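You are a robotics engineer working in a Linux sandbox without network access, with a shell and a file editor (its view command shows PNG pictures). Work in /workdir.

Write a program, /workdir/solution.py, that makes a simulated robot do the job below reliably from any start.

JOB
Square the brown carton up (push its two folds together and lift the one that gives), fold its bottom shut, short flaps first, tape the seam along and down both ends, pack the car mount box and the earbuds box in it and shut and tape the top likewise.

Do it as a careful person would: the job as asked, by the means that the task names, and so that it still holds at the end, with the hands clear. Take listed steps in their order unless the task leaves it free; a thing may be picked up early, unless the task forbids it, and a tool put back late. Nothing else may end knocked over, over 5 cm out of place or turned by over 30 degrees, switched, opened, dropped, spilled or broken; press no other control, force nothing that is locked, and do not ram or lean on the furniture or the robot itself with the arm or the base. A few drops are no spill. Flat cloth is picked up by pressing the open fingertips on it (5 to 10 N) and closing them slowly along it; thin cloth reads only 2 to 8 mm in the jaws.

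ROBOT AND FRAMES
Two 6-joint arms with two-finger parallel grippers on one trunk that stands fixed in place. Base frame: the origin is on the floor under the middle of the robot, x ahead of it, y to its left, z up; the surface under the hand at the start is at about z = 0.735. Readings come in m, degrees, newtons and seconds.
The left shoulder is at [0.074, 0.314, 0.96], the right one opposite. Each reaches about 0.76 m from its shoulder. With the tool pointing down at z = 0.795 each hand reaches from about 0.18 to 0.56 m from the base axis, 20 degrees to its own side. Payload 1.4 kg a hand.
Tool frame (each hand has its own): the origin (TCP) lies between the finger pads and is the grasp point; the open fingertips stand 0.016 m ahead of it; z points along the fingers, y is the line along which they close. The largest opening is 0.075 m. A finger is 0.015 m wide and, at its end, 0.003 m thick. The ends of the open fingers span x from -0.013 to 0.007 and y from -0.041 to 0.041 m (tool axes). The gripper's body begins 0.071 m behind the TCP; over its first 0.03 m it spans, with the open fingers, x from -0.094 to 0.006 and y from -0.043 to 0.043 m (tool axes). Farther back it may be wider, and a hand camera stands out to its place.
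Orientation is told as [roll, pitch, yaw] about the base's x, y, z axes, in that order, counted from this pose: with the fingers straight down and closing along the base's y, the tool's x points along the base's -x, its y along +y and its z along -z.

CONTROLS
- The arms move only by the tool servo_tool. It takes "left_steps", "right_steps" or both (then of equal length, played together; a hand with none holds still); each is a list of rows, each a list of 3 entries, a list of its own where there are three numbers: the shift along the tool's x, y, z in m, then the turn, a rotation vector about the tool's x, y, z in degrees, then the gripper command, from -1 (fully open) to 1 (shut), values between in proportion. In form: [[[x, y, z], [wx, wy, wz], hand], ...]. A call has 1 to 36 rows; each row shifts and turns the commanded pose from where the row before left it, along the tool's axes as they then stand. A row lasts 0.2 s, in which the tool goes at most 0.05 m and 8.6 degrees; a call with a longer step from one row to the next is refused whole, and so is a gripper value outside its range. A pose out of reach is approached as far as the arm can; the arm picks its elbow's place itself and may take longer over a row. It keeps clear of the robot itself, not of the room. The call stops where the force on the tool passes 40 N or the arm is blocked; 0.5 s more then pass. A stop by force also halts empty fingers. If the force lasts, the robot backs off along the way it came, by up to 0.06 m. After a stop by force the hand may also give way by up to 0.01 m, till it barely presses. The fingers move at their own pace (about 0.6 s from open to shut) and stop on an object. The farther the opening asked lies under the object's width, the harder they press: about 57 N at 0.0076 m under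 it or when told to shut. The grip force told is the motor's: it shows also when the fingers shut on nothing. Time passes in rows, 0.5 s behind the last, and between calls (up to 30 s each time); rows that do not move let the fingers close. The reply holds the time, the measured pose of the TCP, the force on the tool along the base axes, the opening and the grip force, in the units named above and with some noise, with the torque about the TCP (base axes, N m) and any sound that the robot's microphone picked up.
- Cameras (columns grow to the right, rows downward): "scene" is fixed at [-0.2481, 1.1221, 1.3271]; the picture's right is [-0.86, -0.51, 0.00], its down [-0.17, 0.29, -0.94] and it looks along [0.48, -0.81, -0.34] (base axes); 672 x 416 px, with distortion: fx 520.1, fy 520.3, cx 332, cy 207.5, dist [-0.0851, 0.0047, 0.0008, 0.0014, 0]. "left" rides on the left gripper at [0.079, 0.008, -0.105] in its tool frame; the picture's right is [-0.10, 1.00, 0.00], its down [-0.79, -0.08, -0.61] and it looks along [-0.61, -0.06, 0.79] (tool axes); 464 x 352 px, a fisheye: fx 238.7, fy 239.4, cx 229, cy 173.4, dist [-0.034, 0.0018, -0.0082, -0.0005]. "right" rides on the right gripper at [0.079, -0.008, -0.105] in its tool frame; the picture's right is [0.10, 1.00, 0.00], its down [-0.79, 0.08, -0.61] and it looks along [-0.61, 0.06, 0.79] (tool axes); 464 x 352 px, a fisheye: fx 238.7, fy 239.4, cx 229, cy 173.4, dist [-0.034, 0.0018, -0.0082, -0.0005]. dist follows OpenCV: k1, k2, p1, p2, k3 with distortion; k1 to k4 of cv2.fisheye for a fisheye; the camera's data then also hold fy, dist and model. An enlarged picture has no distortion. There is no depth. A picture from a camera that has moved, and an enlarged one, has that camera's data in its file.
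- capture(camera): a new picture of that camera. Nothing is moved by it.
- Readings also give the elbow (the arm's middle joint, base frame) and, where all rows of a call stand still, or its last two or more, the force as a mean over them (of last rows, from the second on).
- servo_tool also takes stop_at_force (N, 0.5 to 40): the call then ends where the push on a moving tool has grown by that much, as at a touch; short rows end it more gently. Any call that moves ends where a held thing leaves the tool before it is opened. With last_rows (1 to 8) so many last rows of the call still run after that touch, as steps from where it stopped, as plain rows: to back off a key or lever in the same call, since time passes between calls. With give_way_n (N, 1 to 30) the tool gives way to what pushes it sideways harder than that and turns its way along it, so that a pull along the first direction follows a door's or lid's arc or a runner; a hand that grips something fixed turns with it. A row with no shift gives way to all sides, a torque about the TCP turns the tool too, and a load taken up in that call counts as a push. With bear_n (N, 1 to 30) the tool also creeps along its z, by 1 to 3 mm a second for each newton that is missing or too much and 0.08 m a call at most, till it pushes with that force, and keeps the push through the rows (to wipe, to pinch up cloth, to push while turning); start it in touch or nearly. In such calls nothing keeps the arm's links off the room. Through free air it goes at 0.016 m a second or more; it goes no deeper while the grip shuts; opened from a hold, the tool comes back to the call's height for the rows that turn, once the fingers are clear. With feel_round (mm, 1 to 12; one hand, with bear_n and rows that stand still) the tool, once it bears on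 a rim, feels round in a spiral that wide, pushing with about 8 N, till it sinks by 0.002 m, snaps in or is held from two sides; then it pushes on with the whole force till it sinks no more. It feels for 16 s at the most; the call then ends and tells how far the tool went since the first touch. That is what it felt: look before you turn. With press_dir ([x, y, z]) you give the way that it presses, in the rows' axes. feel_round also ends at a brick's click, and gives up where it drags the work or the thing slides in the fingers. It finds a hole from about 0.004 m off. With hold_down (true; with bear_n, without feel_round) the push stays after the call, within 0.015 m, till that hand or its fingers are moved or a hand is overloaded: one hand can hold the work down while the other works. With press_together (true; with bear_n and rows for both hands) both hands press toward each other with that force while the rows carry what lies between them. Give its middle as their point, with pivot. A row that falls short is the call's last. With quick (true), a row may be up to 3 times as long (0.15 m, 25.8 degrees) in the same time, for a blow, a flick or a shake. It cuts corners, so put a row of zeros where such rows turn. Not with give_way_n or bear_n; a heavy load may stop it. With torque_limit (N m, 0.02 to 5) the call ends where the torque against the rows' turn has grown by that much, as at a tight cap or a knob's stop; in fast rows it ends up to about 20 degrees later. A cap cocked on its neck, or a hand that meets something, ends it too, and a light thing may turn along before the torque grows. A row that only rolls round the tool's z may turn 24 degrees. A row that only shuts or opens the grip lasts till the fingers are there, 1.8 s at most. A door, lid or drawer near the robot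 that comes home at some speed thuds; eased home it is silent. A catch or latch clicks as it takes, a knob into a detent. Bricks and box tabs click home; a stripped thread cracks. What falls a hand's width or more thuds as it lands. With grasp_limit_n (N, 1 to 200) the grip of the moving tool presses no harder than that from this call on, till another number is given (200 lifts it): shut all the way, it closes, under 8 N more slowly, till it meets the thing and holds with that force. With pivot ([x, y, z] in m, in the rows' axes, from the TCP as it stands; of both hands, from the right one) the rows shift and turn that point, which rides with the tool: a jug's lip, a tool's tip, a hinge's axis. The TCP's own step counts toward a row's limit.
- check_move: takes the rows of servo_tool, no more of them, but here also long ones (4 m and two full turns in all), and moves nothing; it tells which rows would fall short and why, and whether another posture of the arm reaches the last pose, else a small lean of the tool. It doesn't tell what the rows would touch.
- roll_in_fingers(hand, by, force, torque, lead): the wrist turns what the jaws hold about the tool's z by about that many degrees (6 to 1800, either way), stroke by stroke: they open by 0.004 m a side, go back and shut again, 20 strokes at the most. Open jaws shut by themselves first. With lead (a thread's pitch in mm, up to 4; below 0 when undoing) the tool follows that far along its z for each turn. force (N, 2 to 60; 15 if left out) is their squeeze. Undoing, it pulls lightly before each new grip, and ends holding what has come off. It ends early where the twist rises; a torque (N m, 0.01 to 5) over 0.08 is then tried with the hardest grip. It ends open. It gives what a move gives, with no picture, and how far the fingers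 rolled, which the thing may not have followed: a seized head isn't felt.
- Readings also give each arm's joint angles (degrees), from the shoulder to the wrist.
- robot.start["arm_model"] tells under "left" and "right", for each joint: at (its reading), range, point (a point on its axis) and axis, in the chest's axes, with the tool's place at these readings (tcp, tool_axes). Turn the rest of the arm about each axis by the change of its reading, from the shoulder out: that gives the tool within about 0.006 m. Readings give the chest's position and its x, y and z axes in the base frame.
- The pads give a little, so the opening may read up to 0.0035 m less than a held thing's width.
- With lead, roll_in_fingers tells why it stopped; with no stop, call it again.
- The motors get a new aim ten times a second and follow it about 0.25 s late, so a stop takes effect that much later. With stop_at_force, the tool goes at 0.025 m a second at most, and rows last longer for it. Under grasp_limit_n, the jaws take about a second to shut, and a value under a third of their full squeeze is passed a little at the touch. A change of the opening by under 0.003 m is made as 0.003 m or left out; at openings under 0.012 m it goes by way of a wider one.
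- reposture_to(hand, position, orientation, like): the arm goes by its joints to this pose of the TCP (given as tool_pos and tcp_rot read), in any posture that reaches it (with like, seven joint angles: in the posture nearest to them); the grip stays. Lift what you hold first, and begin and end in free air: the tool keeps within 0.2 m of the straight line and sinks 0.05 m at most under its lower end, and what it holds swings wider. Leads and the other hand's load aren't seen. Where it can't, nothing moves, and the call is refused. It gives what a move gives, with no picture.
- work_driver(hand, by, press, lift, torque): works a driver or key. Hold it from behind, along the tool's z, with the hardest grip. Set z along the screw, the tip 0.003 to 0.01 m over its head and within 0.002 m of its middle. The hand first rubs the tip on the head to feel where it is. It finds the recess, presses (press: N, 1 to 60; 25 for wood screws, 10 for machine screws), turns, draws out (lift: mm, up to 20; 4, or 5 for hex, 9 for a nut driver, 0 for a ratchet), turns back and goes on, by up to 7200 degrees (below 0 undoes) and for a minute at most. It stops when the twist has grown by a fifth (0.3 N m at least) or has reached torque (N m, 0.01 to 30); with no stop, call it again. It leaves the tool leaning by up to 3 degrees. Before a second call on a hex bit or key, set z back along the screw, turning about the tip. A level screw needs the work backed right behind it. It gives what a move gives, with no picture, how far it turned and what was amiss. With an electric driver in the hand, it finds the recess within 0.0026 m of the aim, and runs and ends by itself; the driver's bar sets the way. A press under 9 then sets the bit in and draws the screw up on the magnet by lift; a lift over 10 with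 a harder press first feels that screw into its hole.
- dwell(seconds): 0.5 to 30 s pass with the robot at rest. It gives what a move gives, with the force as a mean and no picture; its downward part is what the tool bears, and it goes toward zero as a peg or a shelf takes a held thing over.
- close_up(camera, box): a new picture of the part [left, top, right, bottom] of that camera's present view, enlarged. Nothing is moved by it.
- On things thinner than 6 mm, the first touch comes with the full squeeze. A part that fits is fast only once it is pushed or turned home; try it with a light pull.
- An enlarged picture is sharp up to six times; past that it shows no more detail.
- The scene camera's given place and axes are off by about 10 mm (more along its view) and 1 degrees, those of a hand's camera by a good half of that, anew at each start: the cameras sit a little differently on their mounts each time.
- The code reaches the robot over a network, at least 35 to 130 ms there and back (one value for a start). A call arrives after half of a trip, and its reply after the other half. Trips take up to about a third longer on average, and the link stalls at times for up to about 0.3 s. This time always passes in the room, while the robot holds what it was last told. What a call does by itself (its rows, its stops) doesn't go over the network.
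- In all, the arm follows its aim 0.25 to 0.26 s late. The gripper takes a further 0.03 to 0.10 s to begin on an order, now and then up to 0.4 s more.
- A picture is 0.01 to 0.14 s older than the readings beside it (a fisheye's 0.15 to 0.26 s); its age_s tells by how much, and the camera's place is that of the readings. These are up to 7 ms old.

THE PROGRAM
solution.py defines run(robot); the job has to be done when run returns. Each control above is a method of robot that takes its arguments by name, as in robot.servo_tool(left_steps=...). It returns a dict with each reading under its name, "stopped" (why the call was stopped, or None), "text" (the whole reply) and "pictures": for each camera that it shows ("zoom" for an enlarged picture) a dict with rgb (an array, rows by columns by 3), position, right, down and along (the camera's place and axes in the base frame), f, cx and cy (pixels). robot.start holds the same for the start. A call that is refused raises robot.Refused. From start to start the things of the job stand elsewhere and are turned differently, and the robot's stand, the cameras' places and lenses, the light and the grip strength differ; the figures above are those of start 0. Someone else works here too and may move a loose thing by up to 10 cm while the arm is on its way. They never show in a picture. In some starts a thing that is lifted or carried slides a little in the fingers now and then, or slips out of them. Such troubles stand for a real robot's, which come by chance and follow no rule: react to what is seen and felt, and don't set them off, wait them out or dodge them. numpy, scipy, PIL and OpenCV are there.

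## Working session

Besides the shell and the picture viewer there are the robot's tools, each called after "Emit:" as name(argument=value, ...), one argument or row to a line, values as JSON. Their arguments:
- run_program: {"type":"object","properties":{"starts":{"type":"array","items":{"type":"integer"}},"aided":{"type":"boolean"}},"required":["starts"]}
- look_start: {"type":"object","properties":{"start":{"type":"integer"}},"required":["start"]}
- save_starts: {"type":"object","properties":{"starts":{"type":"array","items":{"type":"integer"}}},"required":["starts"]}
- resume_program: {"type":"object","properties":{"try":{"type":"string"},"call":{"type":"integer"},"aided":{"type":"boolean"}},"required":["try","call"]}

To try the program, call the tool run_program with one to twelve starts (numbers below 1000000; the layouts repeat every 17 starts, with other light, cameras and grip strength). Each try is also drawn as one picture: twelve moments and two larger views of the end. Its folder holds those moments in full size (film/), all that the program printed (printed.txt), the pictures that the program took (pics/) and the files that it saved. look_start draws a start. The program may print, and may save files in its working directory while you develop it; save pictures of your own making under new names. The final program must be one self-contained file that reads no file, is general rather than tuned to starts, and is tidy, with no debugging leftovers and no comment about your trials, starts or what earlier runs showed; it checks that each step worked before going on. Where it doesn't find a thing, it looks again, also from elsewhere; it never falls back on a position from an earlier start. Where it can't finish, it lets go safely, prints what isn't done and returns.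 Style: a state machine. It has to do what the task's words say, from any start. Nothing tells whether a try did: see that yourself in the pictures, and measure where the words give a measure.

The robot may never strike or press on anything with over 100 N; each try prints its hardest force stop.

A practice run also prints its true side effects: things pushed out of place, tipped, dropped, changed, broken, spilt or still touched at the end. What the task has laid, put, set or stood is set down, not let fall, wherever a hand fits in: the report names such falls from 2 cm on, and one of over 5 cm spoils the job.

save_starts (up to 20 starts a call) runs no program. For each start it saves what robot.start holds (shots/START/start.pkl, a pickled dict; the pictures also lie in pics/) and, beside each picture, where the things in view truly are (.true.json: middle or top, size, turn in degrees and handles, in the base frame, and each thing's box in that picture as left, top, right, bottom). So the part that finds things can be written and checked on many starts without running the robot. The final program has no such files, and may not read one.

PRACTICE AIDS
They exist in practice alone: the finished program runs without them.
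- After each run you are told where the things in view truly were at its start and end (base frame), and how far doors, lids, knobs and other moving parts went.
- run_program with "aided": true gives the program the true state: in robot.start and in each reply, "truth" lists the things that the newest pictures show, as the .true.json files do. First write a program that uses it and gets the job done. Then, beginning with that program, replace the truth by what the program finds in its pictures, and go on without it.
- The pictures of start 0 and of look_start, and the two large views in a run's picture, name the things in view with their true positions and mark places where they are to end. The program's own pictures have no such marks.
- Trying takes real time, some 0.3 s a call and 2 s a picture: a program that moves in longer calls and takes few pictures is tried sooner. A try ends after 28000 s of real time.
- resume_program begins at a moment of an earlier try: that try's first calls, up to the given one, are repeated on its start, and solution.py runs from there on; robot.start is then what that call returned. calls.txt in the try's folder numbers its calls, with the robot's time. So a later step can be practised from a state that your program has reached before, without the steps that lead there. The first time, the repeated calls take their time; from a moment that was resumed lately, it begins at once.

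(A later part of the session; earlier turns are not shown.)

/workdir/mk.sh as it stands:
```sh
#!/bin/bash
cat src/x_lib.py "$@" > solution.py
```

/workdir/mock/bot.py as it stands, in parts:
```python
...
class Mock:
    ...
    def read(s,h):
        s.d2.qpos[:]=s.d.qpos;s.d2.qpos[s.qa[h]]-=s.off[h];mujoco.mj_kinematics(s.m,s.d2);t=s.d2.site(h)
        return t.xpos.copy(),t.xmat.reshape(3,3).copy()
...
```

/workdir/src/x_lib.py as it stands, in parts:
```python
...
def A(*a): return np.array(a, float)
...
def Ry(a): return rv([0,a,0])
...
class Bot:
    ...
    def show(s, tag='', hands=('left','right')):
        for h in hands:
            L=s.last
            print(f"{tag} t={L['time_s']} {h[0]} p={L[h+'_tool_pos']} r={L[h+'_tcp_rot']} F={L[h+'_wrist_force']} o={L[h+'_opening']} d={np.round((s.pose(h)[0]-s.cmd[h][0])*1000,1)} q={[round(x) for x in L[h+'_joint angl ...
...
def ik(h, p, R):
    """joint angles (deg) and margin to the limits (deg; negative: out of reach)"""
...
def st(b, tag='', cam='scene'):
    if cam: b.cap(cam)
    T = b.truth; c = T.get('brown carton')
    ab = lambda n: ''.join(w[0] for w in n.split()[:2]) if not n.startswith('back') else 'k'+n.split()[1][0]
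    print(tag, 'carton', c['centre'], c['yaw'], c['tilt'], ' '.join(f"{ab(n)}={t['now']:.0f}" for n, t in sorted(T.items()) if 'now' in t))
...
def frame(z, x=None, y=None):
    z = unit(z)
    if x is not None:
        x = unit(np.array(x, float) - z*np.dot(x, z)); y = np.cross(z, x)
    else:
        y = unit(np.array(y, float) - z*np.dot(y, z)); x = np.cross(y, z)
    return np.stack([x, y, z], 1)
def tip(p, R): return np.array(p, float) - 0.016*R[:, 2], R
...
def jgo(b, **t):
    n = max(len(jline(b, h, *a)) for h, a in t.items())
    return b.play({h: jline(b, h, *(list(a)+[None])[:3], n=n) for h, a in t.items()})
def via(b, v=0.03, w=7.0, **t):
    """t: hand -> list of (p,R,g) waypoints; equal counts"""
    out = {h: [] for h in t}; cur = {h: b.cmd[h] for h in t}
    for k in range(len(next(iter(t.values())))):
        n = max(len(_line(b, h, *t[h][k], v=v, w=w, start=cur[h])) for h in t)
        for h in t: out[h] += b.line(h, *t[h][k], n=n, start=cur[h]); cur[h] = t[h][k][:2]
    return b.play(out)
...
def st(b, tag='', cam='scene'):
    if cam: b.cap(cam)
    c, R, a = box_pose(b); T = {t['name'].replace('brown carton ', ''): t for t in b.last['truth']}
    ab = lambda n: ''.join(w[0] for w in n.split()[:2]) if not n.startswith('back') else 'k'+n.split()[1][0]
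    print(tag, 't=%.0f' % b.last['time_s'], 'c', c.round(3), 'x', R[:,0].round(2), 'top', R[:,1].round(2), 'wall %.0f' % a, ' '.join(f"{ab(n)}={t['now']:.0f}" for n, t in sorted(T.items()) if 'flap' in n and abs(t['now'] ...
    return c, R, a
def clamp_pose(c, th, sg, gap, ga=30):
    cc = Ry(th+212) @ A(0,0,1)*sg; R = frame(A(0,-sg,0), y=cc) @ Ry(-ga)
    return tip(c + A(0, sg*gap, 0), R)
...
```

View /workdir/v/a.png

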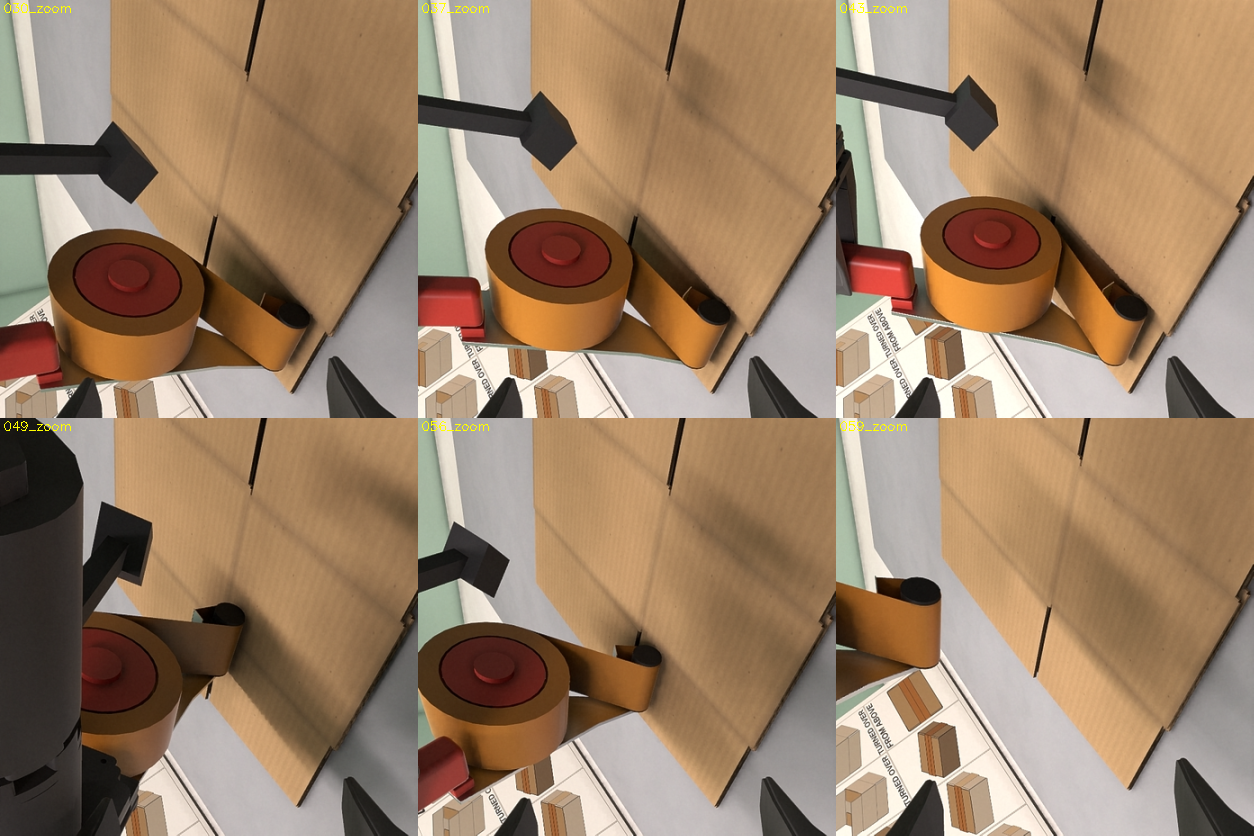

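```bash
cd /workdir
sed -n 1,200p mock/model.py; sed -n 1,140p mock/bot.py; cat mock/run.py
```

```text
"""Offline stand-in for the work cell, built from measurements of the pictures and readings."""
import numpy as np, mujoco
from scipy.spatial.transform import Rotation as Rot
from scipy.spatial import ConvexHull
import cv2
def s(v): return ' '.join('%.5f'%x for x in np.ravel(v))
def quat(R): return s(Rot.from_matrix(R).as_quat()[[3,0,1,2]])
def Rz(a): return Rot.from_euler('z',a,degrees=True).as_matrix()
FING=[(-.008,0,.016),(.006,0,.016),(-.008,.003,.016),(.006,.003,.016),(-.013,0,.011),(-.088,0,-.057),(.006,0,-.066),(-.088,0,-.066),(.006,.03,-.066),(.006,.03,-.058),(-.088,.028,-.066),(-.088,.028,-.058)]
def arm(h):
    sg=1 if h=='right' else -1; c='contype="%d" conaffinity="%d"'%((2,5) if sg>0 else (4,3))
    k='rgba=".2 .2 .22 1" '+c; w='rgba=".9 .9 .9 1" '+c
    J=lambda i,ax,fr,d: f'<joint name="{h}{i}" axis="{s(ax)}" frictionloss="{fr}" damping="{d}" armature="{0.03 if i<3 else 0.004}" solimpfriction=".99 .999 .001" solreffriction=".004 1"/>'
    return f'''<body pos="0.06 {-0.3*sg} 0.96" gravcomp="1">{J(0,(0,0,sg),.8,5)}<geom type="cylinder" size=".035 .035" pos="0 0 0" {k} mass=".3"/>
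<body pos=".02 0 0" gravcomp="1">{J(1,(0,1,0),1.,5)}<geom name="{h}_upper" type="capsule" fromto="0 0 .03 0 0 .264" size=".036" {w} mass="1.2"/>
<body pos="0 0 .264" gravcomp="1">{J(2,(0,1,0),1.,5)}<geom name="{h}_fore" type="capsule" fromto=".03 0 .06 .245 0 .06" size=".031" {w} mass=".9"/>
<body pos=".245 0 .06" gravcomp="1">{J(3,(0,1,0),.12,1.2)}<geom name="{h}_w4" type="cylinder" fromto=".04 0 -.074 .098 0 -.074" size=".031" {k} mass=".35"/><geom name="{h}_w4b" type="box" pos=".05 0 -.03" size=".025 .028 .025" {k} mass=".05"/>
<body pos="0 0 -.074" gravcomp="1">{J(4,(-sg,0,0),.1,1.0)}<geom name="{h}_w5" type="cylinder" fromto="0 0 .03 0 0 -.035" size=".031" {k} mass=".35"/>
<body gravcomp="1">{J(5,(0,0,-sg),.06,.6)}<body name="{h}" pos="-.044 0 -.1663" quat="0 0 1 0" gravcomp="1"><site name="{h}"/>
<geom name="{h}_motor" type="cylinder" fromto="-.044 0 -.131 -.044 0 -.085" size=".031" {k} mass=".35"/>
<geom name="{h}_body" type="box" pos="-.044 0 -.079" size=".048 .043 .008" {k} mass=".1"/>
<geom name="{h}_stalk" type="capsule" fromto="-.015 0 -.118 .08 0 -.118" size=".006" {k} mass=".01"/>
<geom name="{h}_cam" type="box" pos=".087 {-.008*sg} -.116" size=".013 .013 .013" euler="0 -37 0" {k} mass=".03"/>
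<body gravcomp="1"><joint name="{h}a" type="slide" axis="0 1 0" range="0 .0375" damping="120" armature=".5"/><geom name="{h}_fa" type="mesh" mesh="fa" {k} mass=".05" friction="1 .004 .0001" condim="4"/></body>
<body gravcomp="1"><joint name="{h}b" type="slide" axis="0 -1 0" range="0 .0375" damping="120" armature=".5"/><geom name="{h}_fb" type="mesh" mesh="fb" {k} mass=".05" friction="1 .004 .0001" condim="4"/></body>
</body></body></body></body></body></body></body>'''
L,W,H,FL,T=.22,.15,.101,.076,.0036
def carton(pos,yaw,P):
    col='rgba=".75 .56 .33 1" friction=".5 .002 .0001" contype="8" conaffinity="15"'
    def panel(name,ln,long):
        hh=H/2 if long else H/2-.004; m=.55
        o=f'<geom name="{name}" type="box" pos="{ln/2} 0 0" size="{ln/2-.002} {hh} {T/2}" mass="{ln*H*m}" {col}/>'
        for e,sg in (('bottom',-1),('top',1)):
            fl=FL if long else FL-.003
            o+=f'<body name="{name} {e} flap" pos="{ln/2} {sg*hh} 0"><joint name="{name} {e} flap" axis="{sg} 0 0" range="-150 150" damping=".002" armature="2e-5"/><geom name="{name} {e} flap" type="box" pos="0 {sg*fl/2} 0" size="{ln/2-(.001 if long else .005)} {fl/2-.0005} {T/2}" mass="{ln*FL*m}" {col}/></body>'
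        return o
    j=lambda n,r:f'<joint name="{n}" axis="0 -1 0" range="{r}" damping=".003" armature="1e-4"/>'
    return f'''<body name="carton" pos="{s(pos)}" quat="{quat(Rz(yaw))}"><freejoint name="carton"/><body pos="{-L/2} 0 0" name="front">{panel('front',L,1)}
<body name="right" pos="{L} 0 0">{j('right wall','2 178')}{panel('rightw',W,0)}<body name="back" pos="{W} 0 0">{j('back wall','0 180')}{panel('back',L,1)}
<body name="leftw" pos="{L} 0 0">{j('left wall','0 180')}{panel('leftw',W,0)}</body></body></body></body></body>'''.replace('name="right" pos','name="rightw" pos')
def gun(pos,yaw):
    c='contype="1" conaffinity="7"'
    return f'''<body name="gun" pos="{s(pos)}" quat="{quat(Rz(yaw))}"><freejoint name="gun"/>
<geom name="handle" type="box" size=".0635 .0125 .015" rgba=".8 .1 .1 1" mass=".06" {c} friction=".8 .004 .0001"/>
<geom name="roll" type="cylinder" pos=".1205 .024 0" size=".0525 .024" rgba=".8 .5 .1 1" mass=".16" {c} friction=".5"/>
<geom name="roller" type="cylinder" pos=".2235 -.034 0" size=".012 .026" rgba=".1 .1 .1 1" mass=".02" {c} friction=".1" priority="1"/>
<geom name="blade" type="box" pos=".208 -.014 0" euler="0 0 47" size=".0063 .0006 .025" rgba=".9 .9 .9 1" mass=".005" {c}/>
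<geom name="plate" type="mesh" mesh="plate" rgba=".6 .6 .6 1" mass=".08" {c} friction=".5"/></body>'''
def xml(lay,P=None):
    bx,by=lay['board']
    def box(n,sz,col,m):
        x,y,a=lay[n]; return f'<body name="{n}" pos="{x} {y} {.741+sz[2]/2}" quat="{quat(Rz(a))}"><freejoint name="{n}"/><geom name="{n}" type="box" size="{s(np.array(sz)/2)}" rgba="{col}" mass="{m}" contype="1" conaffinity="7" friction=".6"/></body>'
    pl=[(x,y,z) for x,y in ((.048,-.02),(.048,.037),(.15,.04),(.208,-.0135),(.228,-.03),(.222,-.04)) for z in (-.029,-.027)]
    ex=''.join(f'<exclude body1="{a}" body2="{b}"/>' for a,b in (('front','leftw'),('front','back'),('rightw','leftw')))
    walls=['front','rightw','back','leftw']
    for w in walls:
        for w2 in walls:
            for e in ('bottom','top'):
                if w!=w2: ex+=f'<exclude body1="{w}" body2="{w2} {e} flap"/>'
    return f'''<mujoco><compiler angle="degree"/><option timestep=".002" integrator="implicitfast" cone="elliptic" impratio="10" noslip_iterations="2"><flag multiccd="enable"/></option>
<default><geom solref=".005 1" solimp=".95 .99 .001"/></default>
<asset><mesh name="fa" vertex="{s(FING)}"/><mesh name="fb" vertex="{s(np.array(FING)*[1,-1,1])}"/><mesh name="plate" vertex="{s(pl)}"/></asset>
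<worldbody><geom name="table" type="box" pos="{bx+.15} {by} .715" size=".41 .58 .02" rgba=".95 .95 .92 1" contype="1" conaffinity="7" friction=".5"/>
<geom name="board" type="box" pos="{bx} {by} .736" size=".23 .49 .005" rgba=".55 .58 .62 1" contype="1" conaffinity="7" friction=".5"/>
<geom name="stand" type="box" pos="0 0 .835" size=".148 .43 .035" rgba=".15 .15 .17 1" contype="1" conaffinity="7"/>
<geom name="leaflet" type="box" pos="{bx+.35} {by-.04} .868" euler="0 30 0" size=".002 .2 .145" rgba="1 1 1 1" contype="1" conaffinity="7"/>
{arm('left')}{arm('right')}{carton((*lay['carton'][:2],.743),lay['carton'][2],P)}{gun((*lay['gun'][:2],.77),lay['gun'][2])}
{box('car mount box',(.055,.105,.048),'.5 .2 .6 1',.15)}{box('earbuds box',(.054,.075,.032),'.95 .7 .1 1',.06)}</worldbody>
<contact>{ex}</contact>
<equality><joint joint1="back wall" joint2="right wall" polycoef="3.14159 -1 0 0 0" solref=".004 1" solimp=".99 .999 .001"/><joint joint1="left wall" joint2="right wall" solref=".004 1" solimp=".99 .999 .001"/>
<joint joint1="lefta" joint2="leftb" solref=".004 1" solimp=".99 .999 .001"/><joint joint1="righta" joint2="rightb" solref=".004 1" solimp=".99 .999 .001"/></equality></mujoco>'''
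def hulls(m):
    out=[]
        t,z=m.geom_type[g],m.geom_size[g]; a=np.arange(10)*np.pi/5; ring=np.c_[np.cos(a),np.sin(a),0*a]*z[0]
        if t==6: v=np.array([(x,y,w) for x in(-1,1) for y in(-1,1) for w in(-1,1)])*z
        elif t==5: v=np.r_[ring+[0,0,z[1]],ring-[0,0,z[1]]]
        elif t==3: v=np.r_[ring+[0,0,z[1]],ring-[0,0,z[1]],ring*.6+[0,0,z[1]+z[0]*.8],ring*.6-[0,0,z[1]+z[0]*.8]]
        else: i=m.geom_dataid[g]; v=m.mesh_vert[m.mesh_vertadr[i]:m.mesh_vertadr[i]+m.mesh_vertnum[i]].astype(float)
        hl=ConvexHull(v); eq=np.unique(hl.equations.round(5),axis=0); faces=[]
        for e in eq:
            p=v[abs(v@e[:3]+e[3])<2e-5]
            if len(p)<3: continue
            c=p.mean(0);u=(p[0]-c);u/=np.linalg.norm(u)+1e-12;w=np.cross(e[:3],u)
            faces.append((p[np.argsort(np.arctan2((p-c)@w,(p-c)@u))],e[:3]))
        out.append(faces)
    return out
def view(pos,at,f=620,size=(520,400)):
    al=np.array(at,float)-pos;al/=np.linalg.norm(al);r=np.cross(al,[0,0,1]);r/=np.linalg.norm(r)
    return dict(position=np.array(pos,float),along=al,right=r,down=np.cross(al,r),f=f,cx=size[0]/2,cy=size[1]/2,size=size)
def render(m,d,Hs,cam,hide=()):
    w,h=cam['size'];img=np.full((h,w,3),60,np.uint8);zb=np.zeros((h,w),np.float32);ids=np.zeros((h,w),np.int32);n=0
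    C=np.array([cam['right'],cam['down'],cam['along']]);U,V=np.meshgrid((np.arange(w)-cam['cx'])/cam['f'],(np.arange(h)-cam['cy'])/cam['f'])
    for g,faces in enumerate(Hs):
        if any(k in (m.geom(g).name or '') for k in hide): continue
        R=C@d.geom_xmat[g].reshape(3,3);p=C@(d.geom_xpos[g]-cam['position'])
        for P,nr in faces:
            Q=P@R.T+p;N=R@nr;dd=N@Q[0]
            if dd>=0: continue
            if Q[:,2].min()<.02:
                o=[]
                for a,b in zip(Q,np.roll(Q,-1,0)):
                    if a[2]>=.02:o.append(a)
                    if (a[2]>=.02)!=(b[2]>=.02):o.append(a+(b-a)*(.02-a[2])/(b[2]-a[2]))
                if len(o)<3: continue
                Q=np.array(o)
            uv=Q[:,:2]/Q[:,2:]*cam['f']+[cam['cx'],cam['cy']]
            x0,y0=np.maximum(uv.min(0).astype(int),0);x1,y1=np.minimum(uv.max(0).astype(int)+2,[w,h])
            if x1<=x0 or y1<=y0: continue
            k=np.zeros((y1-y0,x1-x0),np.uint8);cv2.fillConvexPoly(k,np.round((uv-[x0,y0])*8).astype(np.int32),1,shift=3)
            sl=np.s_[y0:y1,x0:x1];iz=np.minimum((N[0]*U[sl]+N[1]*V[sl]+N[2])/dd,1/Q[:,2].min());ok=(k>0)&(iz>zb[sl]);n+=1
            zb[sl][ok]=iz[ok];ids[sl][ok]=g+1
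            img[sl][ok]=np.clip((m.geom_rgba[g,[2,1,0]]*.85+.12)*255*(.7+.35*(C.T@N)@[-.35,.3,.88]),0,255)
    e=(ids!=np.roll(ids,1,0))|(ids!=np.roll(ids,1,1));img[e]//=2
    return img
import sys,json,pickle,copy,os
sys.path.insert(0,os.path.dirname(__file__))
from model import *
_g={};exec(open('/workdir/src/x_lib.py').read(),_g)
ik,rpy,to_rpy,rv,to_rv,QLO,QHI=[_g[k] for k in 'ik rpy to_rpy rv to_rv QLO QHI'.split()]
REF=np.array([0,0,90,90,90,0.]);KP=np.array([80,80,80,11,11,11.]);HANDS=('left','right')
BOARD={0:(.485,-.085),7:(.535,-.092)}
def layout(n):
    n%=17;T={}
    for c in ('scene','left','right'):
        for t in json.load(open(f'/workdir/shots/{n}/pics/000_{c}.true.json'))['things']: T[t['name']]=t
    f=lambda k:(*T[k]['centre'][:2],T[k]['yaw'])
    b=T['packing board']['centre'][:2] if 'packing board' in T else BOARD[n]
    lay={'board':b,'carton':f('brown carton'),'gun':(b[0]-.097,b[1]-.385,10.),'car mount box':f('car mount box'),'earbuds box':f('earbuds box')}
    S=pickle.load(open(f'/workdir/shots/{n}/start.pkl','rb'));lay['q']={h:np.delete(S[h+'_joint angles'],2) for h in HANDS}
    return lay
FLAPS=[f'{w} {e} flap' for w in('front','rightw','back','leftw') for e in('bottom','top')]
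class Refused(Exception): pass
class Mock:
    Refused=Refused
    def __init__(s,n=0,lay=None,err=0,seed=0,film=2.0):
        lay={**layout(n),**(lay or {})};s.lay=lay;s.rng=np.random.default_rng(seed)
        s.m=m=mujoco.MjModel.from_xml_string(xml(lay));s.d=d=mujoco.MjData(m);s.H=hulls(m)
        s.qa={h:np.array([m.joint(f'{h}{i}').qposadr[0] for i in range(6)]) for h in HANDS}
        s.va={h:np.array([m.joint(f'{h}{i}').dofadr[0] for i in range(6)]) for h in HANDS}
        s.off={h:np.radians(s.rng.normal(size=6)*[.3,.4,.4,1.5,1.5,2])*err for h in HANDS}
        s.cmd={};s.grip={h:-1. for h in HANDS};s.glim={h:57. for h in HANDS};s.aim={};s.qt={}
        for h in HANDS:
            s.qt[h]=np.radians(lay['q'][h]-REF);s.aim[h]=s.qt[h].copy();d.qpos[s.qa[h]]=s.qt[h]+s.off[h]
            d.joint(h+'a').qpos=d.joint(h+'b').qpos=.0375;m.jnt_stiffness[[m.joint(f'{h}{i}').id for i in range(6)]]=KP;m.qpos_spring[s.qa[h]]=d.qpos[s.qa[h]]
        d.joint('right wall').qpos=d.joint('left wall').qpos=np.radians(2);d.joint('back wall').qpos=np.radians(178)
        s.d2=mujoco.MjData(m);s.frames=[];s.film=film;s.nextf=0;s.hits={};s.calls=0;s.pics=0;s.hook=None
        s.cams=[view((.15,.62,1.3),(.42,-.05,.84)),view((1.0,-.45,1.35),(.40,-.05,.84))]
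        s.aff=0;s.hinges();mujoco.mj_forward(m,d)
        for h in HANDS: s.cmd[h]=s.read(h)
        s.run(.3);s.start=s.reply()
    def hinges(s):
        m=s.m;j=m.joint('right wall');m.jnt_stiffness[j.id]=.04;m.dof_frictionloss[j.dofadr]=.07
        m.dof_solimp[j.dofadr]=[.99,.999,.001,.5,2];m.dof_solref[j.dofadr]=[.004,1]
        for f in FLAPS:
            j=m.joint(f);m.jnt_stiffness[j.id]=.02;m.dof_frictionloss[j.dofadr]=.02;m.dof_solimp[j.dofadr]=[.99,.999,.001,.5,2];m.dof_solref[j.dofadr]=[.004,1]
    def creases(s):
        a=15 if s.d.joint('right wall').qpos[0]>.5 else 7
        if a!=s.aff:
            s.aff=a
            for g in range(s.m.ngeom):
                if s.m.geom_contype[g]==8: s.m.geom_conaffinity[g]=a
    def read(s,h):
        s.d2.qpos[:]=s.d.qpos;s.d2.qpos[s.qa[h]]-=s.off[h];mujoco.mj_kinematics(s.m,s.d2);t=s.d2.site(h)
        return t.xpos.copy(),t.xmat.reshape(3,3).copy()
    def true(s,h): t=s.d.site(h);return t.xpos.copy(),t.xmat.reshape(3,3).copy()
    def body(s,n): t=s.d.body(n);return t.xpos.copy(),t.xmat.reshape(3,3).copy()
    def wrench(s,h):
        J=np.zeros((6,s.m.nv));mujoco.mj_jacSite(s.m,s.d,J[:3],J[3:],s.m.site(h).id);J=J[:,s.va[h]]
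        tau=KP*(s.m.qpos_spring[s.qa[h]]-s.d.qpos[s.qa[h]])-s.m.dof_damping[s.va[h]]*s.d.qvel[s.va[h]]
        return -np.linalg.solve(J@J.T+1e-4*np.eye(6),J@tau)
    def run(s,T):
        m,d=s.m,s.d
        for _ in range(int(round(T/.01))):
            for h in HANDS:
                s.aim[h]+=(s.qt[h]-s.aim[h])*.07;m.qpos_spring[s.qa[h]]=s.aim[h]+s.off[h]
                o=d.joint(h+'a').qpos[0]*2;want=.075*(1-s.grip[h])/2-(.008 if s.grip[h]>.995 else 0)
                f=np.clip((want-o)*7500,-s.glim[h],57);f=np.clip(f,-s.glim[h],15)
                if abs(d.joint(h+'a').qvel[0])>.062: f=np.clip(f,-7,7)
                d.joint(h+'a').qfrc_applied=d.joint(h+'b').qfrc_applied=f
            s.creases();mujoco.mj_step(m,d,5)
            if s.hook: s.hook(s)
            if s.film and d.time>=s.nextf: s.nextf=d.time+s.film;s.frames.append((d.time,d.qpos.copy()))
        f=np.zeros(6)
        for i in range(d.ncon):
            a,b=[m.geom(g).name for g in d.contact.geom[i]];ra,rb=[x.startswith(('left_','right_')) for x in(a,b)]
            fa,fb=[x.endswith(('_fa','_fb')) for x in(a,b)]
            if (ra and not fa) or (rb and not fb) or (ra and rb) or ((ra or rb) and ({a,b}&{'stand','leaflet'})) or 'leaflet' in(a,b) and 'table' not in (a,b):
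                mujoco.mj_contactForce(m,d,i,f)
                if f[0]>.05:
                    k=tuple(sorted((a,b)));o=s.hits.get(k,(round(d.time,1),0,0));s.hits[k]=(o[0],round(d.time,1),round(float(max(o[2],f[0])),1))
    def truth(s):
        d=s.d;p,R=s.body('carton');out=[dict(name='brown carton',centre=p.round(3).tolist(),yaw=round(np.degrees(np.arctan2(R[1,0],R[0,0]))),tilt=round(np.degrees(np.arccos(np.clip(R[2,2],-1,1)))))]
        for f in FLAPS+['right wall']: out.append(dict(name='brown carton '+f.replace('w ',' '),now=float(np.degrees(d.joint(f).qpos[0]))))
        return out
    def reply(s,stopped=None):
        r=dict(stopped=stopped,text='',time_s=round(s.d.time,1),pictures={},truth=s.truth())
        for h in HANDS:
            p,R=s.read(h);w=s.wrench(h);q=np.degrees(s.d.qpos[s.qa[h]]-s.off[h])+REF
            r.update({h+'_tool_pos':p.round(4).tolist(),h+'_tcp_rot':to_rpy(R).round(1).tolist(),h+'_wrist_force':w[:3].round(1).tolist(),h+'_mean force':w[:3].round(1).tolist(),h+'_torque':w[3:].round(2).tolist(),h+'_opening':round(max(0,s.d.joint(h+'a').qpos[0]*2),4),h+'_finger_force':abs(s.d.joint(h+'a').qfrc_applied[0]),h+'_joint angles':np.insert(q,2,0).round(1).tolist()})
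        return r
    def servo_tool(s,left_steps=None,right_steps=None,stop_at_force=None,grasp_limit_n=None,**kw):
        rows={h:r for h,r in zip(HANDS,(left_steps,right_steps)) if r};n=len(next(iter(rows.values())));s.calls+=1
        if not 1<=n<=36 or any(len(r)!=n for r in rows.values()): raise Refused('rows')
        for h,r in rows.items():
            if grasp_limit_n: s.glim[h]=min(57,grasp_limit_n)
            for a,w,g in r:
                if np.linalg.norm(a)>.0501 or np.linalg.norm(w)>8.61 or abs(g)>1: raise Refused('step %s %s %s'%(a,w,g))
        s.run(.1);f0={h:s.wrench(h)[:3] for h in rows};stop=None
        for i in range(n):
            k=4 if not stop_at_force else max(4,int(np.ceil(max(np.linalg.norm(r[i][0]) for r in rows.values())/.025/.05)))
            if all(not np.any(r[i][0]) and not np.any(r[i][1]) for r in rows.values()) and any(abs(r[i][2]-s.grip[h])>.01 for h,r in rows.items()): k=16
            b={h:s.cmd[h] for h in rows}
            for j in range(1,k+1):
                for h,r in rows.items():
                    p,R=b[h];s.cmd[h]=(p+R@np.array(r[i][0])*j/k,R@rv(np.array(r[i][1])*j/k));s.grip[h]=r[i][2]
                    q,mg=ik(h,*s.cmd[h])
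                    if (mg<0 or abs(np.radians(q-REF)-s.qt[h]).max()>.3) and j==k: print('MOCK: reach t=%.1f'%s.d.time,h,q.round(),round(mg,1))
                    s.qt[h]=np.radians(np.clip(q,QLO,QHI)-REF)
                s.run(.05)
                for h in rows:
                    f=s.wrench(h)[:3];dr=b[h][1]@np.array(rows[h][i][0]);nd=np.linalg.norm(dr)
                    if np.linalg.norm(f)>40: stop='the force on the tool passed its limit'
                    elif stop_at_force and nd>0 and -(f-f0[h])@dr/nd>stop_at_force: stop='touch'
                if stop: break
            if stop: break
        if stop:
            for h in rows: s.cmd[h]=s.read(h);s.qt[h]=s.d.qpos[s.qa[h]]-s.off[h]
        s.run(.55);return s.reply(stop)
    def dwell(s,seconds): s.run(min(seconds,2));return s.reply()
    def capture(s,camera): s.run(.15);s.pics+=1;r=s.reply();r['pictures'][camera]=None;return r
    def shot(s,qpos=None,cams=None,hide=()):
        s.d2.qpos[:]=s.d.qpos if qpos is None else qpos;mujoco.mj_kinematics(s.m,s.d2)
        return [render(s.m,s.d2,s.H,c,hide) for c in cams or s.cams]
    def save(s,fn,n=12,t0=0,t1=1e9,cam=0,cols=4,sc=.75,hide=()):
        F=[f for f in s.frames if t0<=f[0]<=t1]+([(s.d.time,s.d.qpos.copy())] if t1>s.d.time else []);ims=[]
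        for i in np.linspace(0,len(F)-1,n).round().astype(int):
            im=s.shot(F[i][1],[s.cams[cam] if isinstance(cam,int) else cam],hide)[0];im=cv2.resize(im,None,fx=sc,fy=sc,interpolation=cv2.INTER_AREA);cv2.putText(im,'%.1f'%F[i][0],(3,13),0,.45,(0,255,255),1);ims.append(im)
        cv2.imwrite(fn,np.vstack([np.hstack(ims[i:i+cols]) for i in range(0,n,cols)]))
import sys,time;sys.path.insert(0,'/workdir/mock')
from bot import *
g={};exec(open('/workdir/solution.py').read(),g)
r=Mock(int(sys.argv[1]) if len(sys.argv)>1 else 0,film=.5);t=time.time()
try: g['run'](r)
finally:
    print('sim',r.d.time,'real',time.time()-t,r.hits);r.save('/workdir/v/m.png',cam=int(sys.argv[2]) if len(sys.argv)>2 else 0)
```

```bash
cd /workdir; cat > src/s2.py <<'E'
exec(open('src/x_lib.py').read())
BODY=np.array([(x,y,z) for x in(-.094,.006) for y in(-.043,.043) for z in(-.071,-.09)]+[(-.044+.031*np.cos(a),.031*np.sin(a),z) for a in np.arange(8)*np.pi/4 for z in(-.1,-.2)]+[(.087+x,y,-.116+z) for x in(-.016,.016) for y in(-.022,.022) for z in(-.016,.016)]+[(-.088,y,-.06) for y in (-.068,.068)])
def cp(c,ph,sg,gap,ga,up):
    n=Ry(ph)@A(0,0,1); z=A(0,-sg,0)*np.cos(np.radians(ga))-n*np.sin(np.radians(ga))
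    return tip(c+A(0,sg*gap,0),frame(z,x=n*up))
print(clamp_pose(A(.43,0,.82),0,1,.1,45)[1][:,0])
for up in (1,-1):
  for ph0 in (-60,-50,-40,-30):
    for ga in (25,35,45,55):
      m=99;low=9;qs=[]
      for th in (0,30,60,90):
        for dz in (0,):
          c=A(.43,0,.741+.127*np.sin(np.radians(th))+.079*np.cos(np.radians(th))+.01)
          p,R=cp(c,ph0+th,1,.1,ga,up);q,mm=ik('left',p,R);m=min(m,mm);qs.append(q.round());low=min(low,(p+BODY@R.T)[:,2].min())
      if m>0: print(up,ph0,ga,round(m),round(low,3),qs[0],qs[-1])
E
python3 src/s2.py
```

```text
[-0.5997 -0.7071  0.3747]
1 -60 25 22 0.747 [  3.  50. 132. -65.  27.  93.] [ 2. 50. 92. 64. 24. 95.]
1 -60 35 17 0.757 [  5.  45. 140. -68.  39.  94.] [ 4. 49. 85. 71. 33. 96.]
1 -60 45 11 0.767 [  8.  40. 146. -70.  52.  95.] [ 5. 50. 78. 77. 42. 97.]
1 -60 55 4 0.777 [ 13.  35. 152. -70.  66.  97.] [ 8. 51. 69. 84. 51. 99.]
1 -50 25 12 0.747 [  3.  47. 131. -51.  27.  94.] [ 2. 54. 86. 76. 24. 95.]
1 -50 35 4 0.76 [  5.  40. 138. -52.  39.  95.] [ 4. 55. 77. 84. 33. 95.]
1 -40 25 0 0.75 [  3.  45. 128. -37.  27.  95.] [ 2. 59. 80. 88. 23. 94.]
-1 -60 25 11 0.789 [ 11.  38. 151. -77.  35. -80.] [  7.  47.  77.  71.  22. -74.]
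-1 -60 35 9 0.802 [ 17.  34. 154. -77.  50. -79.] [ 10.  50.  67.  79.  31. -73.]
-1 -60 45 1 0.816 [ 24.  30. 156. -74.  66. -77.] [ 13.  54.  57.  87.  40. -73.]
-1 -50 25 2 0.785 [ 11.  31. 148. -60.  34. -78.] [  7.  56.  64.  86.  21. -75.]
```

```bash
cd /workdir; cat runs/012_start0/calls.txt | tr '\n' ';' | cut -c1-500; cat > src/e10.py <<'E'
S=(('left',1),('right',-1))
def cp(c,ph,sg,gap,ga,up=-1):
    n=Ry(ph)@A(0,0,1); z=A(0,-sg,0)*np.cos(np.radians(ga))-n*np.sin(np.radians(ga))
    return (*tip(c+A(0,sg*gap,0),frame(z,x=n*up)),-1)
def run(robot):
    b = Bot(robot); c,R,a=st(b,'s'); ga=33; G=.072
    jgo(b,**{h:cp(c+A(0,0,.05),-58,sg,.18,ga) for h,sg in S})
    c=c+A(0,0,.012)
    via(b,**{h:[cp(c,-58,sg,.14,ga)] for h,sg in S}); b.show('pre')
    via(b,v=.008,**{h:[cp(c,-58,sg,G,ga)] for h,sg in S}); b.show('clamp'); st(b,'clamp')
    for th,z in ((0,.86),(30,.90),(60,.91),(90,.90)):
        via(b,v=.02,w=5,**{h:[cp(A(.43,0,z),-58+th,sg,G,ga)] for h,sg in S}); b.show(th); st(b,th)
    via(b,v=.008,**{h:[cp(A(.43,0,.87),32,sg,G,ga),cp(A(.43,0,.87),32,sg,.15,ga)] for h,sg in S}); st(b,'set')
E
./mk.sh src/e10.py
```

```text
1 4.4 s servo_tool;2 7.8 s servo_tool;3 9.1 s servo_tool;4 10.3 s servo_tool;5 11.5 s servo_tool;6 12.8 s servo_tool;7 14.1 s servo_tool;8 15.3 s servo_tool;9 16.6 s servo_tool;10 17.8 s servo_tool;11 17.9 s capture;12 20.1 s servo_tool;13 20.3 s capture;14 21.3 s servo_tool;15 21.4 s capture;16 23.3 s servo_tool;17 23.4 s capture;18 24.5 s servo_tool;19 24.6 s capture;20 26.7 s servo_tool;21 26.8 s capture;22 28.0 s servo_tool;23 28.1 s capture;24 28.2 s capture;25 31.7 s servo_tool;26 31.8 s c
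```

```bash
cd /workdir; sed -n 27,36p runs/012_start0/calls.txt
```

```text
27 38.5 s dwell
28 38.6 s capture
29 42.2 s servo_tool
30 42.4 s capture
31 45.0 s dwell
32 45.2 s capture
33 46.8 s servo_tool
34 47.0 s capture
35 50.0 s servo_tool
36 51.4 s servo_tool
```

Emit:
resume_program(
  try="012_start0",
  call=34,
  aided=true,
)

```text
start 0: the program ran to its end; ended at 67 s after 15 calls; force stops 0; side effects: none; picture: runs/019_start0/film.png
truly, at the start (base frame, m): brown carton middle [0.435, -0.01, 0.743], turned -90.0 degrees; car mount box middle [0.335, 0.272, 0.765], turned -138.0 degrees; brown carton inside top [0.39, -0.01, 0.819], turned -90.0 degrees; earbuds box middle [0.555, 0.281, 0.757], turned 176.0 degrees; red tape gun middle [0.479, -0.436, 0.77], turned 10.0 degrees; brown carton right bottom flap middle [0.35, -0.196, 0.745], turned to -0.0 degrees (shut 90.0, open 0.0); brown carton back bottom flap middle [0.346, -0.16, 0.752], turned to 0.0 degrees (shut 90.0, open 0.0); short pink lead middle [0.519, 0.688, 0.737]; brown carton back wall middle [0.435, -0.16, 0.752], turned to 178.0 degrees (shut 90.0, open 0.0); short blue lead middle [0.519, 0.773, 0.737]; narrow pink plug middle [0.602, 0.669, 0.739], turned -90.0 degrees; brown carton back top flap middle [0.524, -0.16, 0.752], turned to 0.0 degrees (shut 90.0, open 0.0); wide pink plug middle [0.601, 0.709, 0.739], turned -90.0 degrees; short white lead middle [0.519, 0.858, 0.737]; narrow blue plug middle [0.602, 0.754, 0.739], turned -90.0 degrees; wide blue plug middle [0.601, 0.794, 0.739], turned -90.0 degrees
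truly, at the end (base frame, m): brown carton middle [0.502, 0.039, 0.743], turned -110.0 degrees; car mount box middle [0.335, 0.273, 0.765], turned -138.0 degrees; brown carton inside top [0.46, 0.054, 0.819], turned -110.0 degrees; earbuds box middle [0.555, 0.281, 0.757], turned 176.0 degrees; brown carton left bottom flap middle [0.455, 0.159, 0.819], turned to 0.5 degrees (shut 90.0, open 0.0); brown carton right wall middle [0.459, -0.079, 0.818], turned to 79.1 degrees (shut 90.0, open 0.0); brown carton right bottom flap middle [0.379, -0.05, 0.818], turned to 1.0 degrees (shut 90.0, open 0.0); brown carton left wall middle [0.535, 0.131, 0.819], turned to 79.1 degrees (shut 90.0, open 0.0); brown carton back bottom flap middle [0.409, 0.043, 0.895], turned to -1.2 degrees (shut 90.0, open 0.0); brown carton right top flap middle [0.539, -0.109, 0.818], turned to -1.0 degrees (shut 90.0, open 0.0); packing board middle [0.485, -0.085, 0.738], turned -90.0 degrees; brown carton back wall middle [0.492, 0.013, 0.894], turned to 100.9 degrees (shut 90.0, open 0.0); brown carton front bottom flap middle [0.418, 0.069, 0.743], turned to 1.0 degrees (shut 90.0, open 0.0); brown carton back top flap middle [0.576, -0.017, 0.894], turned to 0.1 degrees (shut 90.0, open 0.0); brown carton left top flap middle [0.615, 0.102, 0.819], turned to -0.0 degrees (shut 90.0, open 0.0); brown carton front top flap middle [0.585, 0.009, 0.743], turned to 0.8 degrees (shut 90.0, open 0.0)
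truly, parts that move: brown carton right bottom flap turns from 90 (shut) to 0 (open) degrees: -0 at the start, -0 to 2.5 on the way, 1 at the end; brown carton back bottom flap turns from 90 (shut) to 0 (open) degrees: 0 at the start, -4 to 0 on the way, -1.2 at the end; brown carton back wall turns from 90 (shut) to 0 (open) degrees: 178 at the start, 45 to 178 on the way, 100.9 at the end; brown carton back top flap turns from 90 (shut) to 0 (open) degrees: 0 at the start, 0 to 0.1 on the way, 0.1 at the end; brown carton right wall turns from 90 (shut) to 0 (open) degrees: 87.3 at the start, 79.1 to 135 on the way, 79.1 at the end; brown carton left wall turns from 90 (shut) to 0 (open) degrees: 87.3 at the start, 79.1 to 135 on the way, 79.1 at the end; brown carton right top flap turns from 90 (shut) to 0 (open) degrees: -0 at the start, -1.1 to -0 on the way, -1 at the end; brown carton left top flap turns from 90 (shut) to 0 (open) degrees: -0 at the start, -0 to -0 on the way, -0 at the end
[0.8, 1.3, 1.2] o=0.0751 d=[ 0.8  2.  11. ] q=[4, 27, 0, 158, -67, 37, -87] 
pre t=52.8 r p=[0.4089, -0.1446, 0.8344] r=[-70.7, -27.7, 142.8] F=[-1.2, -1.4, 3.1] o=0.0751 d=[-3.6 -1.  -1.5] q=[9, 30, 0, 157, -71, 40, -82] 
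clamp t=55.2 l p=[0.4281, 0.1396, 0.8335] r=[68.4, -22.1, -131.6] F=[-1.4, 12.8, 1.7] o=0.0751 d=[15.6 44.3 -2.4] q=[16, 31, 0, 157, -74, 58, -79] 
clamp t=55.2 r p=[0.4272, -0.1127, 0.8351] r=[-70.1, -23.4, 133.9] F=[-2.4, -13.4, 7.0] o=0.0748 d=[ 14.7 -37.1  -0.8] q=[21, 33, 0, 155, -77, 60, -76] 
clamp t=55 c [0.446 0.017 0.819] x [-0.02 -1.    0.  ] top [ 1.   -0.02  0.  ] wall 93 lb=5
0 t=56.5 l p=[0.4338, 0.1273, 0.8524] r=[66.9, -22.9, -131.7] F=[-0.5, 10.4, -4.3] o=0.0751 d=[ 11.2  41.9 -12.2] q=[18, 23, 0, 154, -62, 60, -78] 
0 t=56.5 r p=[0.4315, -0.1226, 0.8422] r=[-65.9, -24.9, 131.0] F=[-1.9, -8.5, -3.6] o=0.0748 d=[  8.9 -37.2 -22.4] q=[19, 26, 0, 154, -64, 60, -76] 
0 t=56 c [0.451 0.005 0.832] x [-0.04 -0.99 -0.11] top [ 1.   -0.04  0.  ] wall 100 lb=5
30 t=58.8 l p=[0.4337, 0.0982, 0.9132] r=[45.6, -44.6, -124.6] F=[-2.3, 3.1, 0.1] o=0.0751 d=[ 7.8 12.8  5.5] q=[17, 8, 0, 130, -5, 47, -68] 
30 t=58.8 r p=[0.4201, -0.0971, 0.8918] r=[-39.9, -47.4, 121.2] F=[-3.1, -2.0, -2.5] o=0.0751 d=[ -5.8 -11.7 -15.9] q=[17, 10, 0, 132, -5, 45, -68] 
30 t=59 c [ 0.471 -0.01   0.883] x [-0.16 -0.79 -0.59] top [ 0.98 -0.2  -0.  ] wall 134 kb=-3 lb=7 rb=2
60 t=61.0 l p=[0.4318, 0.0959, 0.9228] r=[1.4, -54.3, -90.4] F=[-2.6, 3.1, -0.5] o=0.0751 d=[ 1.5 10.5  4.1] q=[14, 21, 0, 101, 37, 38, -65] 
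60 t=61.0 r p=[0.4324, -0.0942, 0.9165] r=[1.0, -55.6, 88.6] F=[-4.9, -0.9, -0.7] o=0.0751 d=[ 2.1 -8.8 -2.2] q=[14, 23, 0, 101, 36, 37, -65] 
60 t=61 c [ 0.481 -0.012  0.892] x [-0.2  -0.79 -0.57] top [ 0.98 -0.16 -0.12] wall 135 kb=-3 ft=2 lb=6 rb=2
90 t=62.9 l p=[0.4444, 0.1091, 0.9198] r=[-39.4, -46.4, -57.3] F=[-8.7, 6.4, 1.7] o=0.0751 d=[ 9.8 23.7 12.4] q=[10, 45, 0, 66, 77, 33, -69] 
90 t=62.9 r p=[0.4505, -0.087, 0.9329] r=[45.4, -51.7, 52.6] F=[-5.1, -1.5, 4.6] o=0.0748 d=[15.9 -1.6 25.5] q=[11, 47, 0, 63, 77, 26, -69] 
90 t=63 c [ 0.518 -0.008  0.895] x [-0.42 -0.63 -0.66] top [ 0.87 -0.49 -0.08] wall 135 kb=-4 ft=4 lb=6 rb=1 rt=-1
!! reach left [0.435 0.163 0.877] [-48.9244 -45.3353 -50.7854] [  3.  54.  64.  90.  32. -86.] -1.8
!! reach right [ 0.435 -0.163  0.877] [ 48.9244 -45.3353  50.7854] [  3.  54.  64.  90.  32. -86.] -1.8
set t=66 c [0.496 0.026 0.818] x [-0.34 -0.94 -0.  ] top [ 0.94 -0.34  0.  ] wall 79 kb=-1 fb=1 rb=1 rt=-1
```

```bash
cd /workdir
cat > src/s3.py <<'E'
exec(open('src/x_lib.py').read())
BODY=np.array([(x,y,z) for x in(-.094,.006) for y in(-.043,.043) for z in(-.071,-.09)]+[(-.044+.031*np.cos(a),.031*np.sin(a),z) for a in np.arange(8)*np.pi/4 for z in(-.1,-.2)]+[(.087+x,y,-.116+z) for x in(-.016,.016) for y in(-.022,.022) for z in(-.016,.016)]+[(-.088,y,-.06) for y in (-.068,.068)])
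def pinch(c,th,sg,sig,pi0,up,w=0,r=.055):
    M=Ry(th); s=np.radians(sig); f=M@A(-np.cos(s),sg*np.sin(s),0); n=M@A(0,0,1)
    z=-f*np.cos(np.radians(pi0))-n*np.sin(np.radians(pi0))
    return c+M@A(-.047,sg*.112,w)+f*r, frame(z,x=n*up)
if __name__=='__main__':
 for up in (1,-1):
  for pi0 in (0,10,20,30,40):
    o=[]
    for th,x in ((0,.45),(30,.44),(60,.43),(90,.43),(90,.40)):
      c=A(x,0,.741+.127*np.sin(np.radians(th))+.079*np.cos(np.radians(th))+.01)
      ms=[]
      for sig in (20,30,40,50,60):
          p,R=pinch(c,th,1,sig,pi0,up);q,mm=ik('left',p,R);B=p+BODY@R.T
          cl=np.hypot(np.maximum(B[:,0]-.15,0),np.maximum(B[:,2]-.87,0)).min()
          ms.append('%3d'%min(mm,cl*1000-10))
      o.append(' '.join(ms))
    print(up,'%2d'%pi0,' | '.join(o))
E
python3 src/s3.py
```

```text
1  0 -62 -63 -62 -62 -62 | -42 -48 -53 -58 -61 | -37 -43 -49 -56 -60 | -41 -46 -51 -56 -60 | -40 -45 -50 -56 -60
1 10 -58 -61 -57 -51 -43 | -42 -51 -60 -54 -42 | -40 -49 -58 -54 -42 | -47 -54 -61 -53 -42 | -45 -52 -60 -54 -42
1 20 -54 -60 -52 -42 -29 | -43 -54 -57 -44 -28 | -45 -55 -56 -44 -28 | -52 -61 -53 -42 -29 | -51 -60 -54 -42 -29
1 30 -51 -60 -48 -35 -20 | -44 -58 -51 -36 -20 | -49 -61 -49 -35 -20 | -58 -56 -45 -33 -27 | -57 -57 -46 -34 -21
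1 40 -49 -60 -46 -31 -15 | -47 -61 -47 -31 -15 | -54 -57 -43 -29 -14 | -60 -51 -44 -43 -44 | -61 -51 -39 -33 -35
-1  0 -54 -57 -52 -43 -33 |  21  19  18  21  26 |  50  55  52  39  27 |  10  16  20  24  26 |  14  20  24  28  28
-1 10 -25 -28 -23 -12   2 |  31  29  29  32  30 |  37  41  43  40  29 |  -8  -1   2   3   1 |   0   5   8   9   7
-1 20   5   4   6  11  18 |  41  39  40  43  35 |  24  27  28  26  20 | -28 -28 -21 -20 -23 | -17 -11  -9  -9 -13
-1 30  12  11  12  17  23 |  52  50  51  50  40 |  11  13  12   9   3 | -44 -37 -37 -40 -45 | -36 -36 -31 -30 -34
-1 40  20  19  21  24  30 |  47  48  47  43  37 |  -3  -1  -2  -5 -12 | -63 -56 -52 -49 -52 | -43 -44 -45 -48 -53
```

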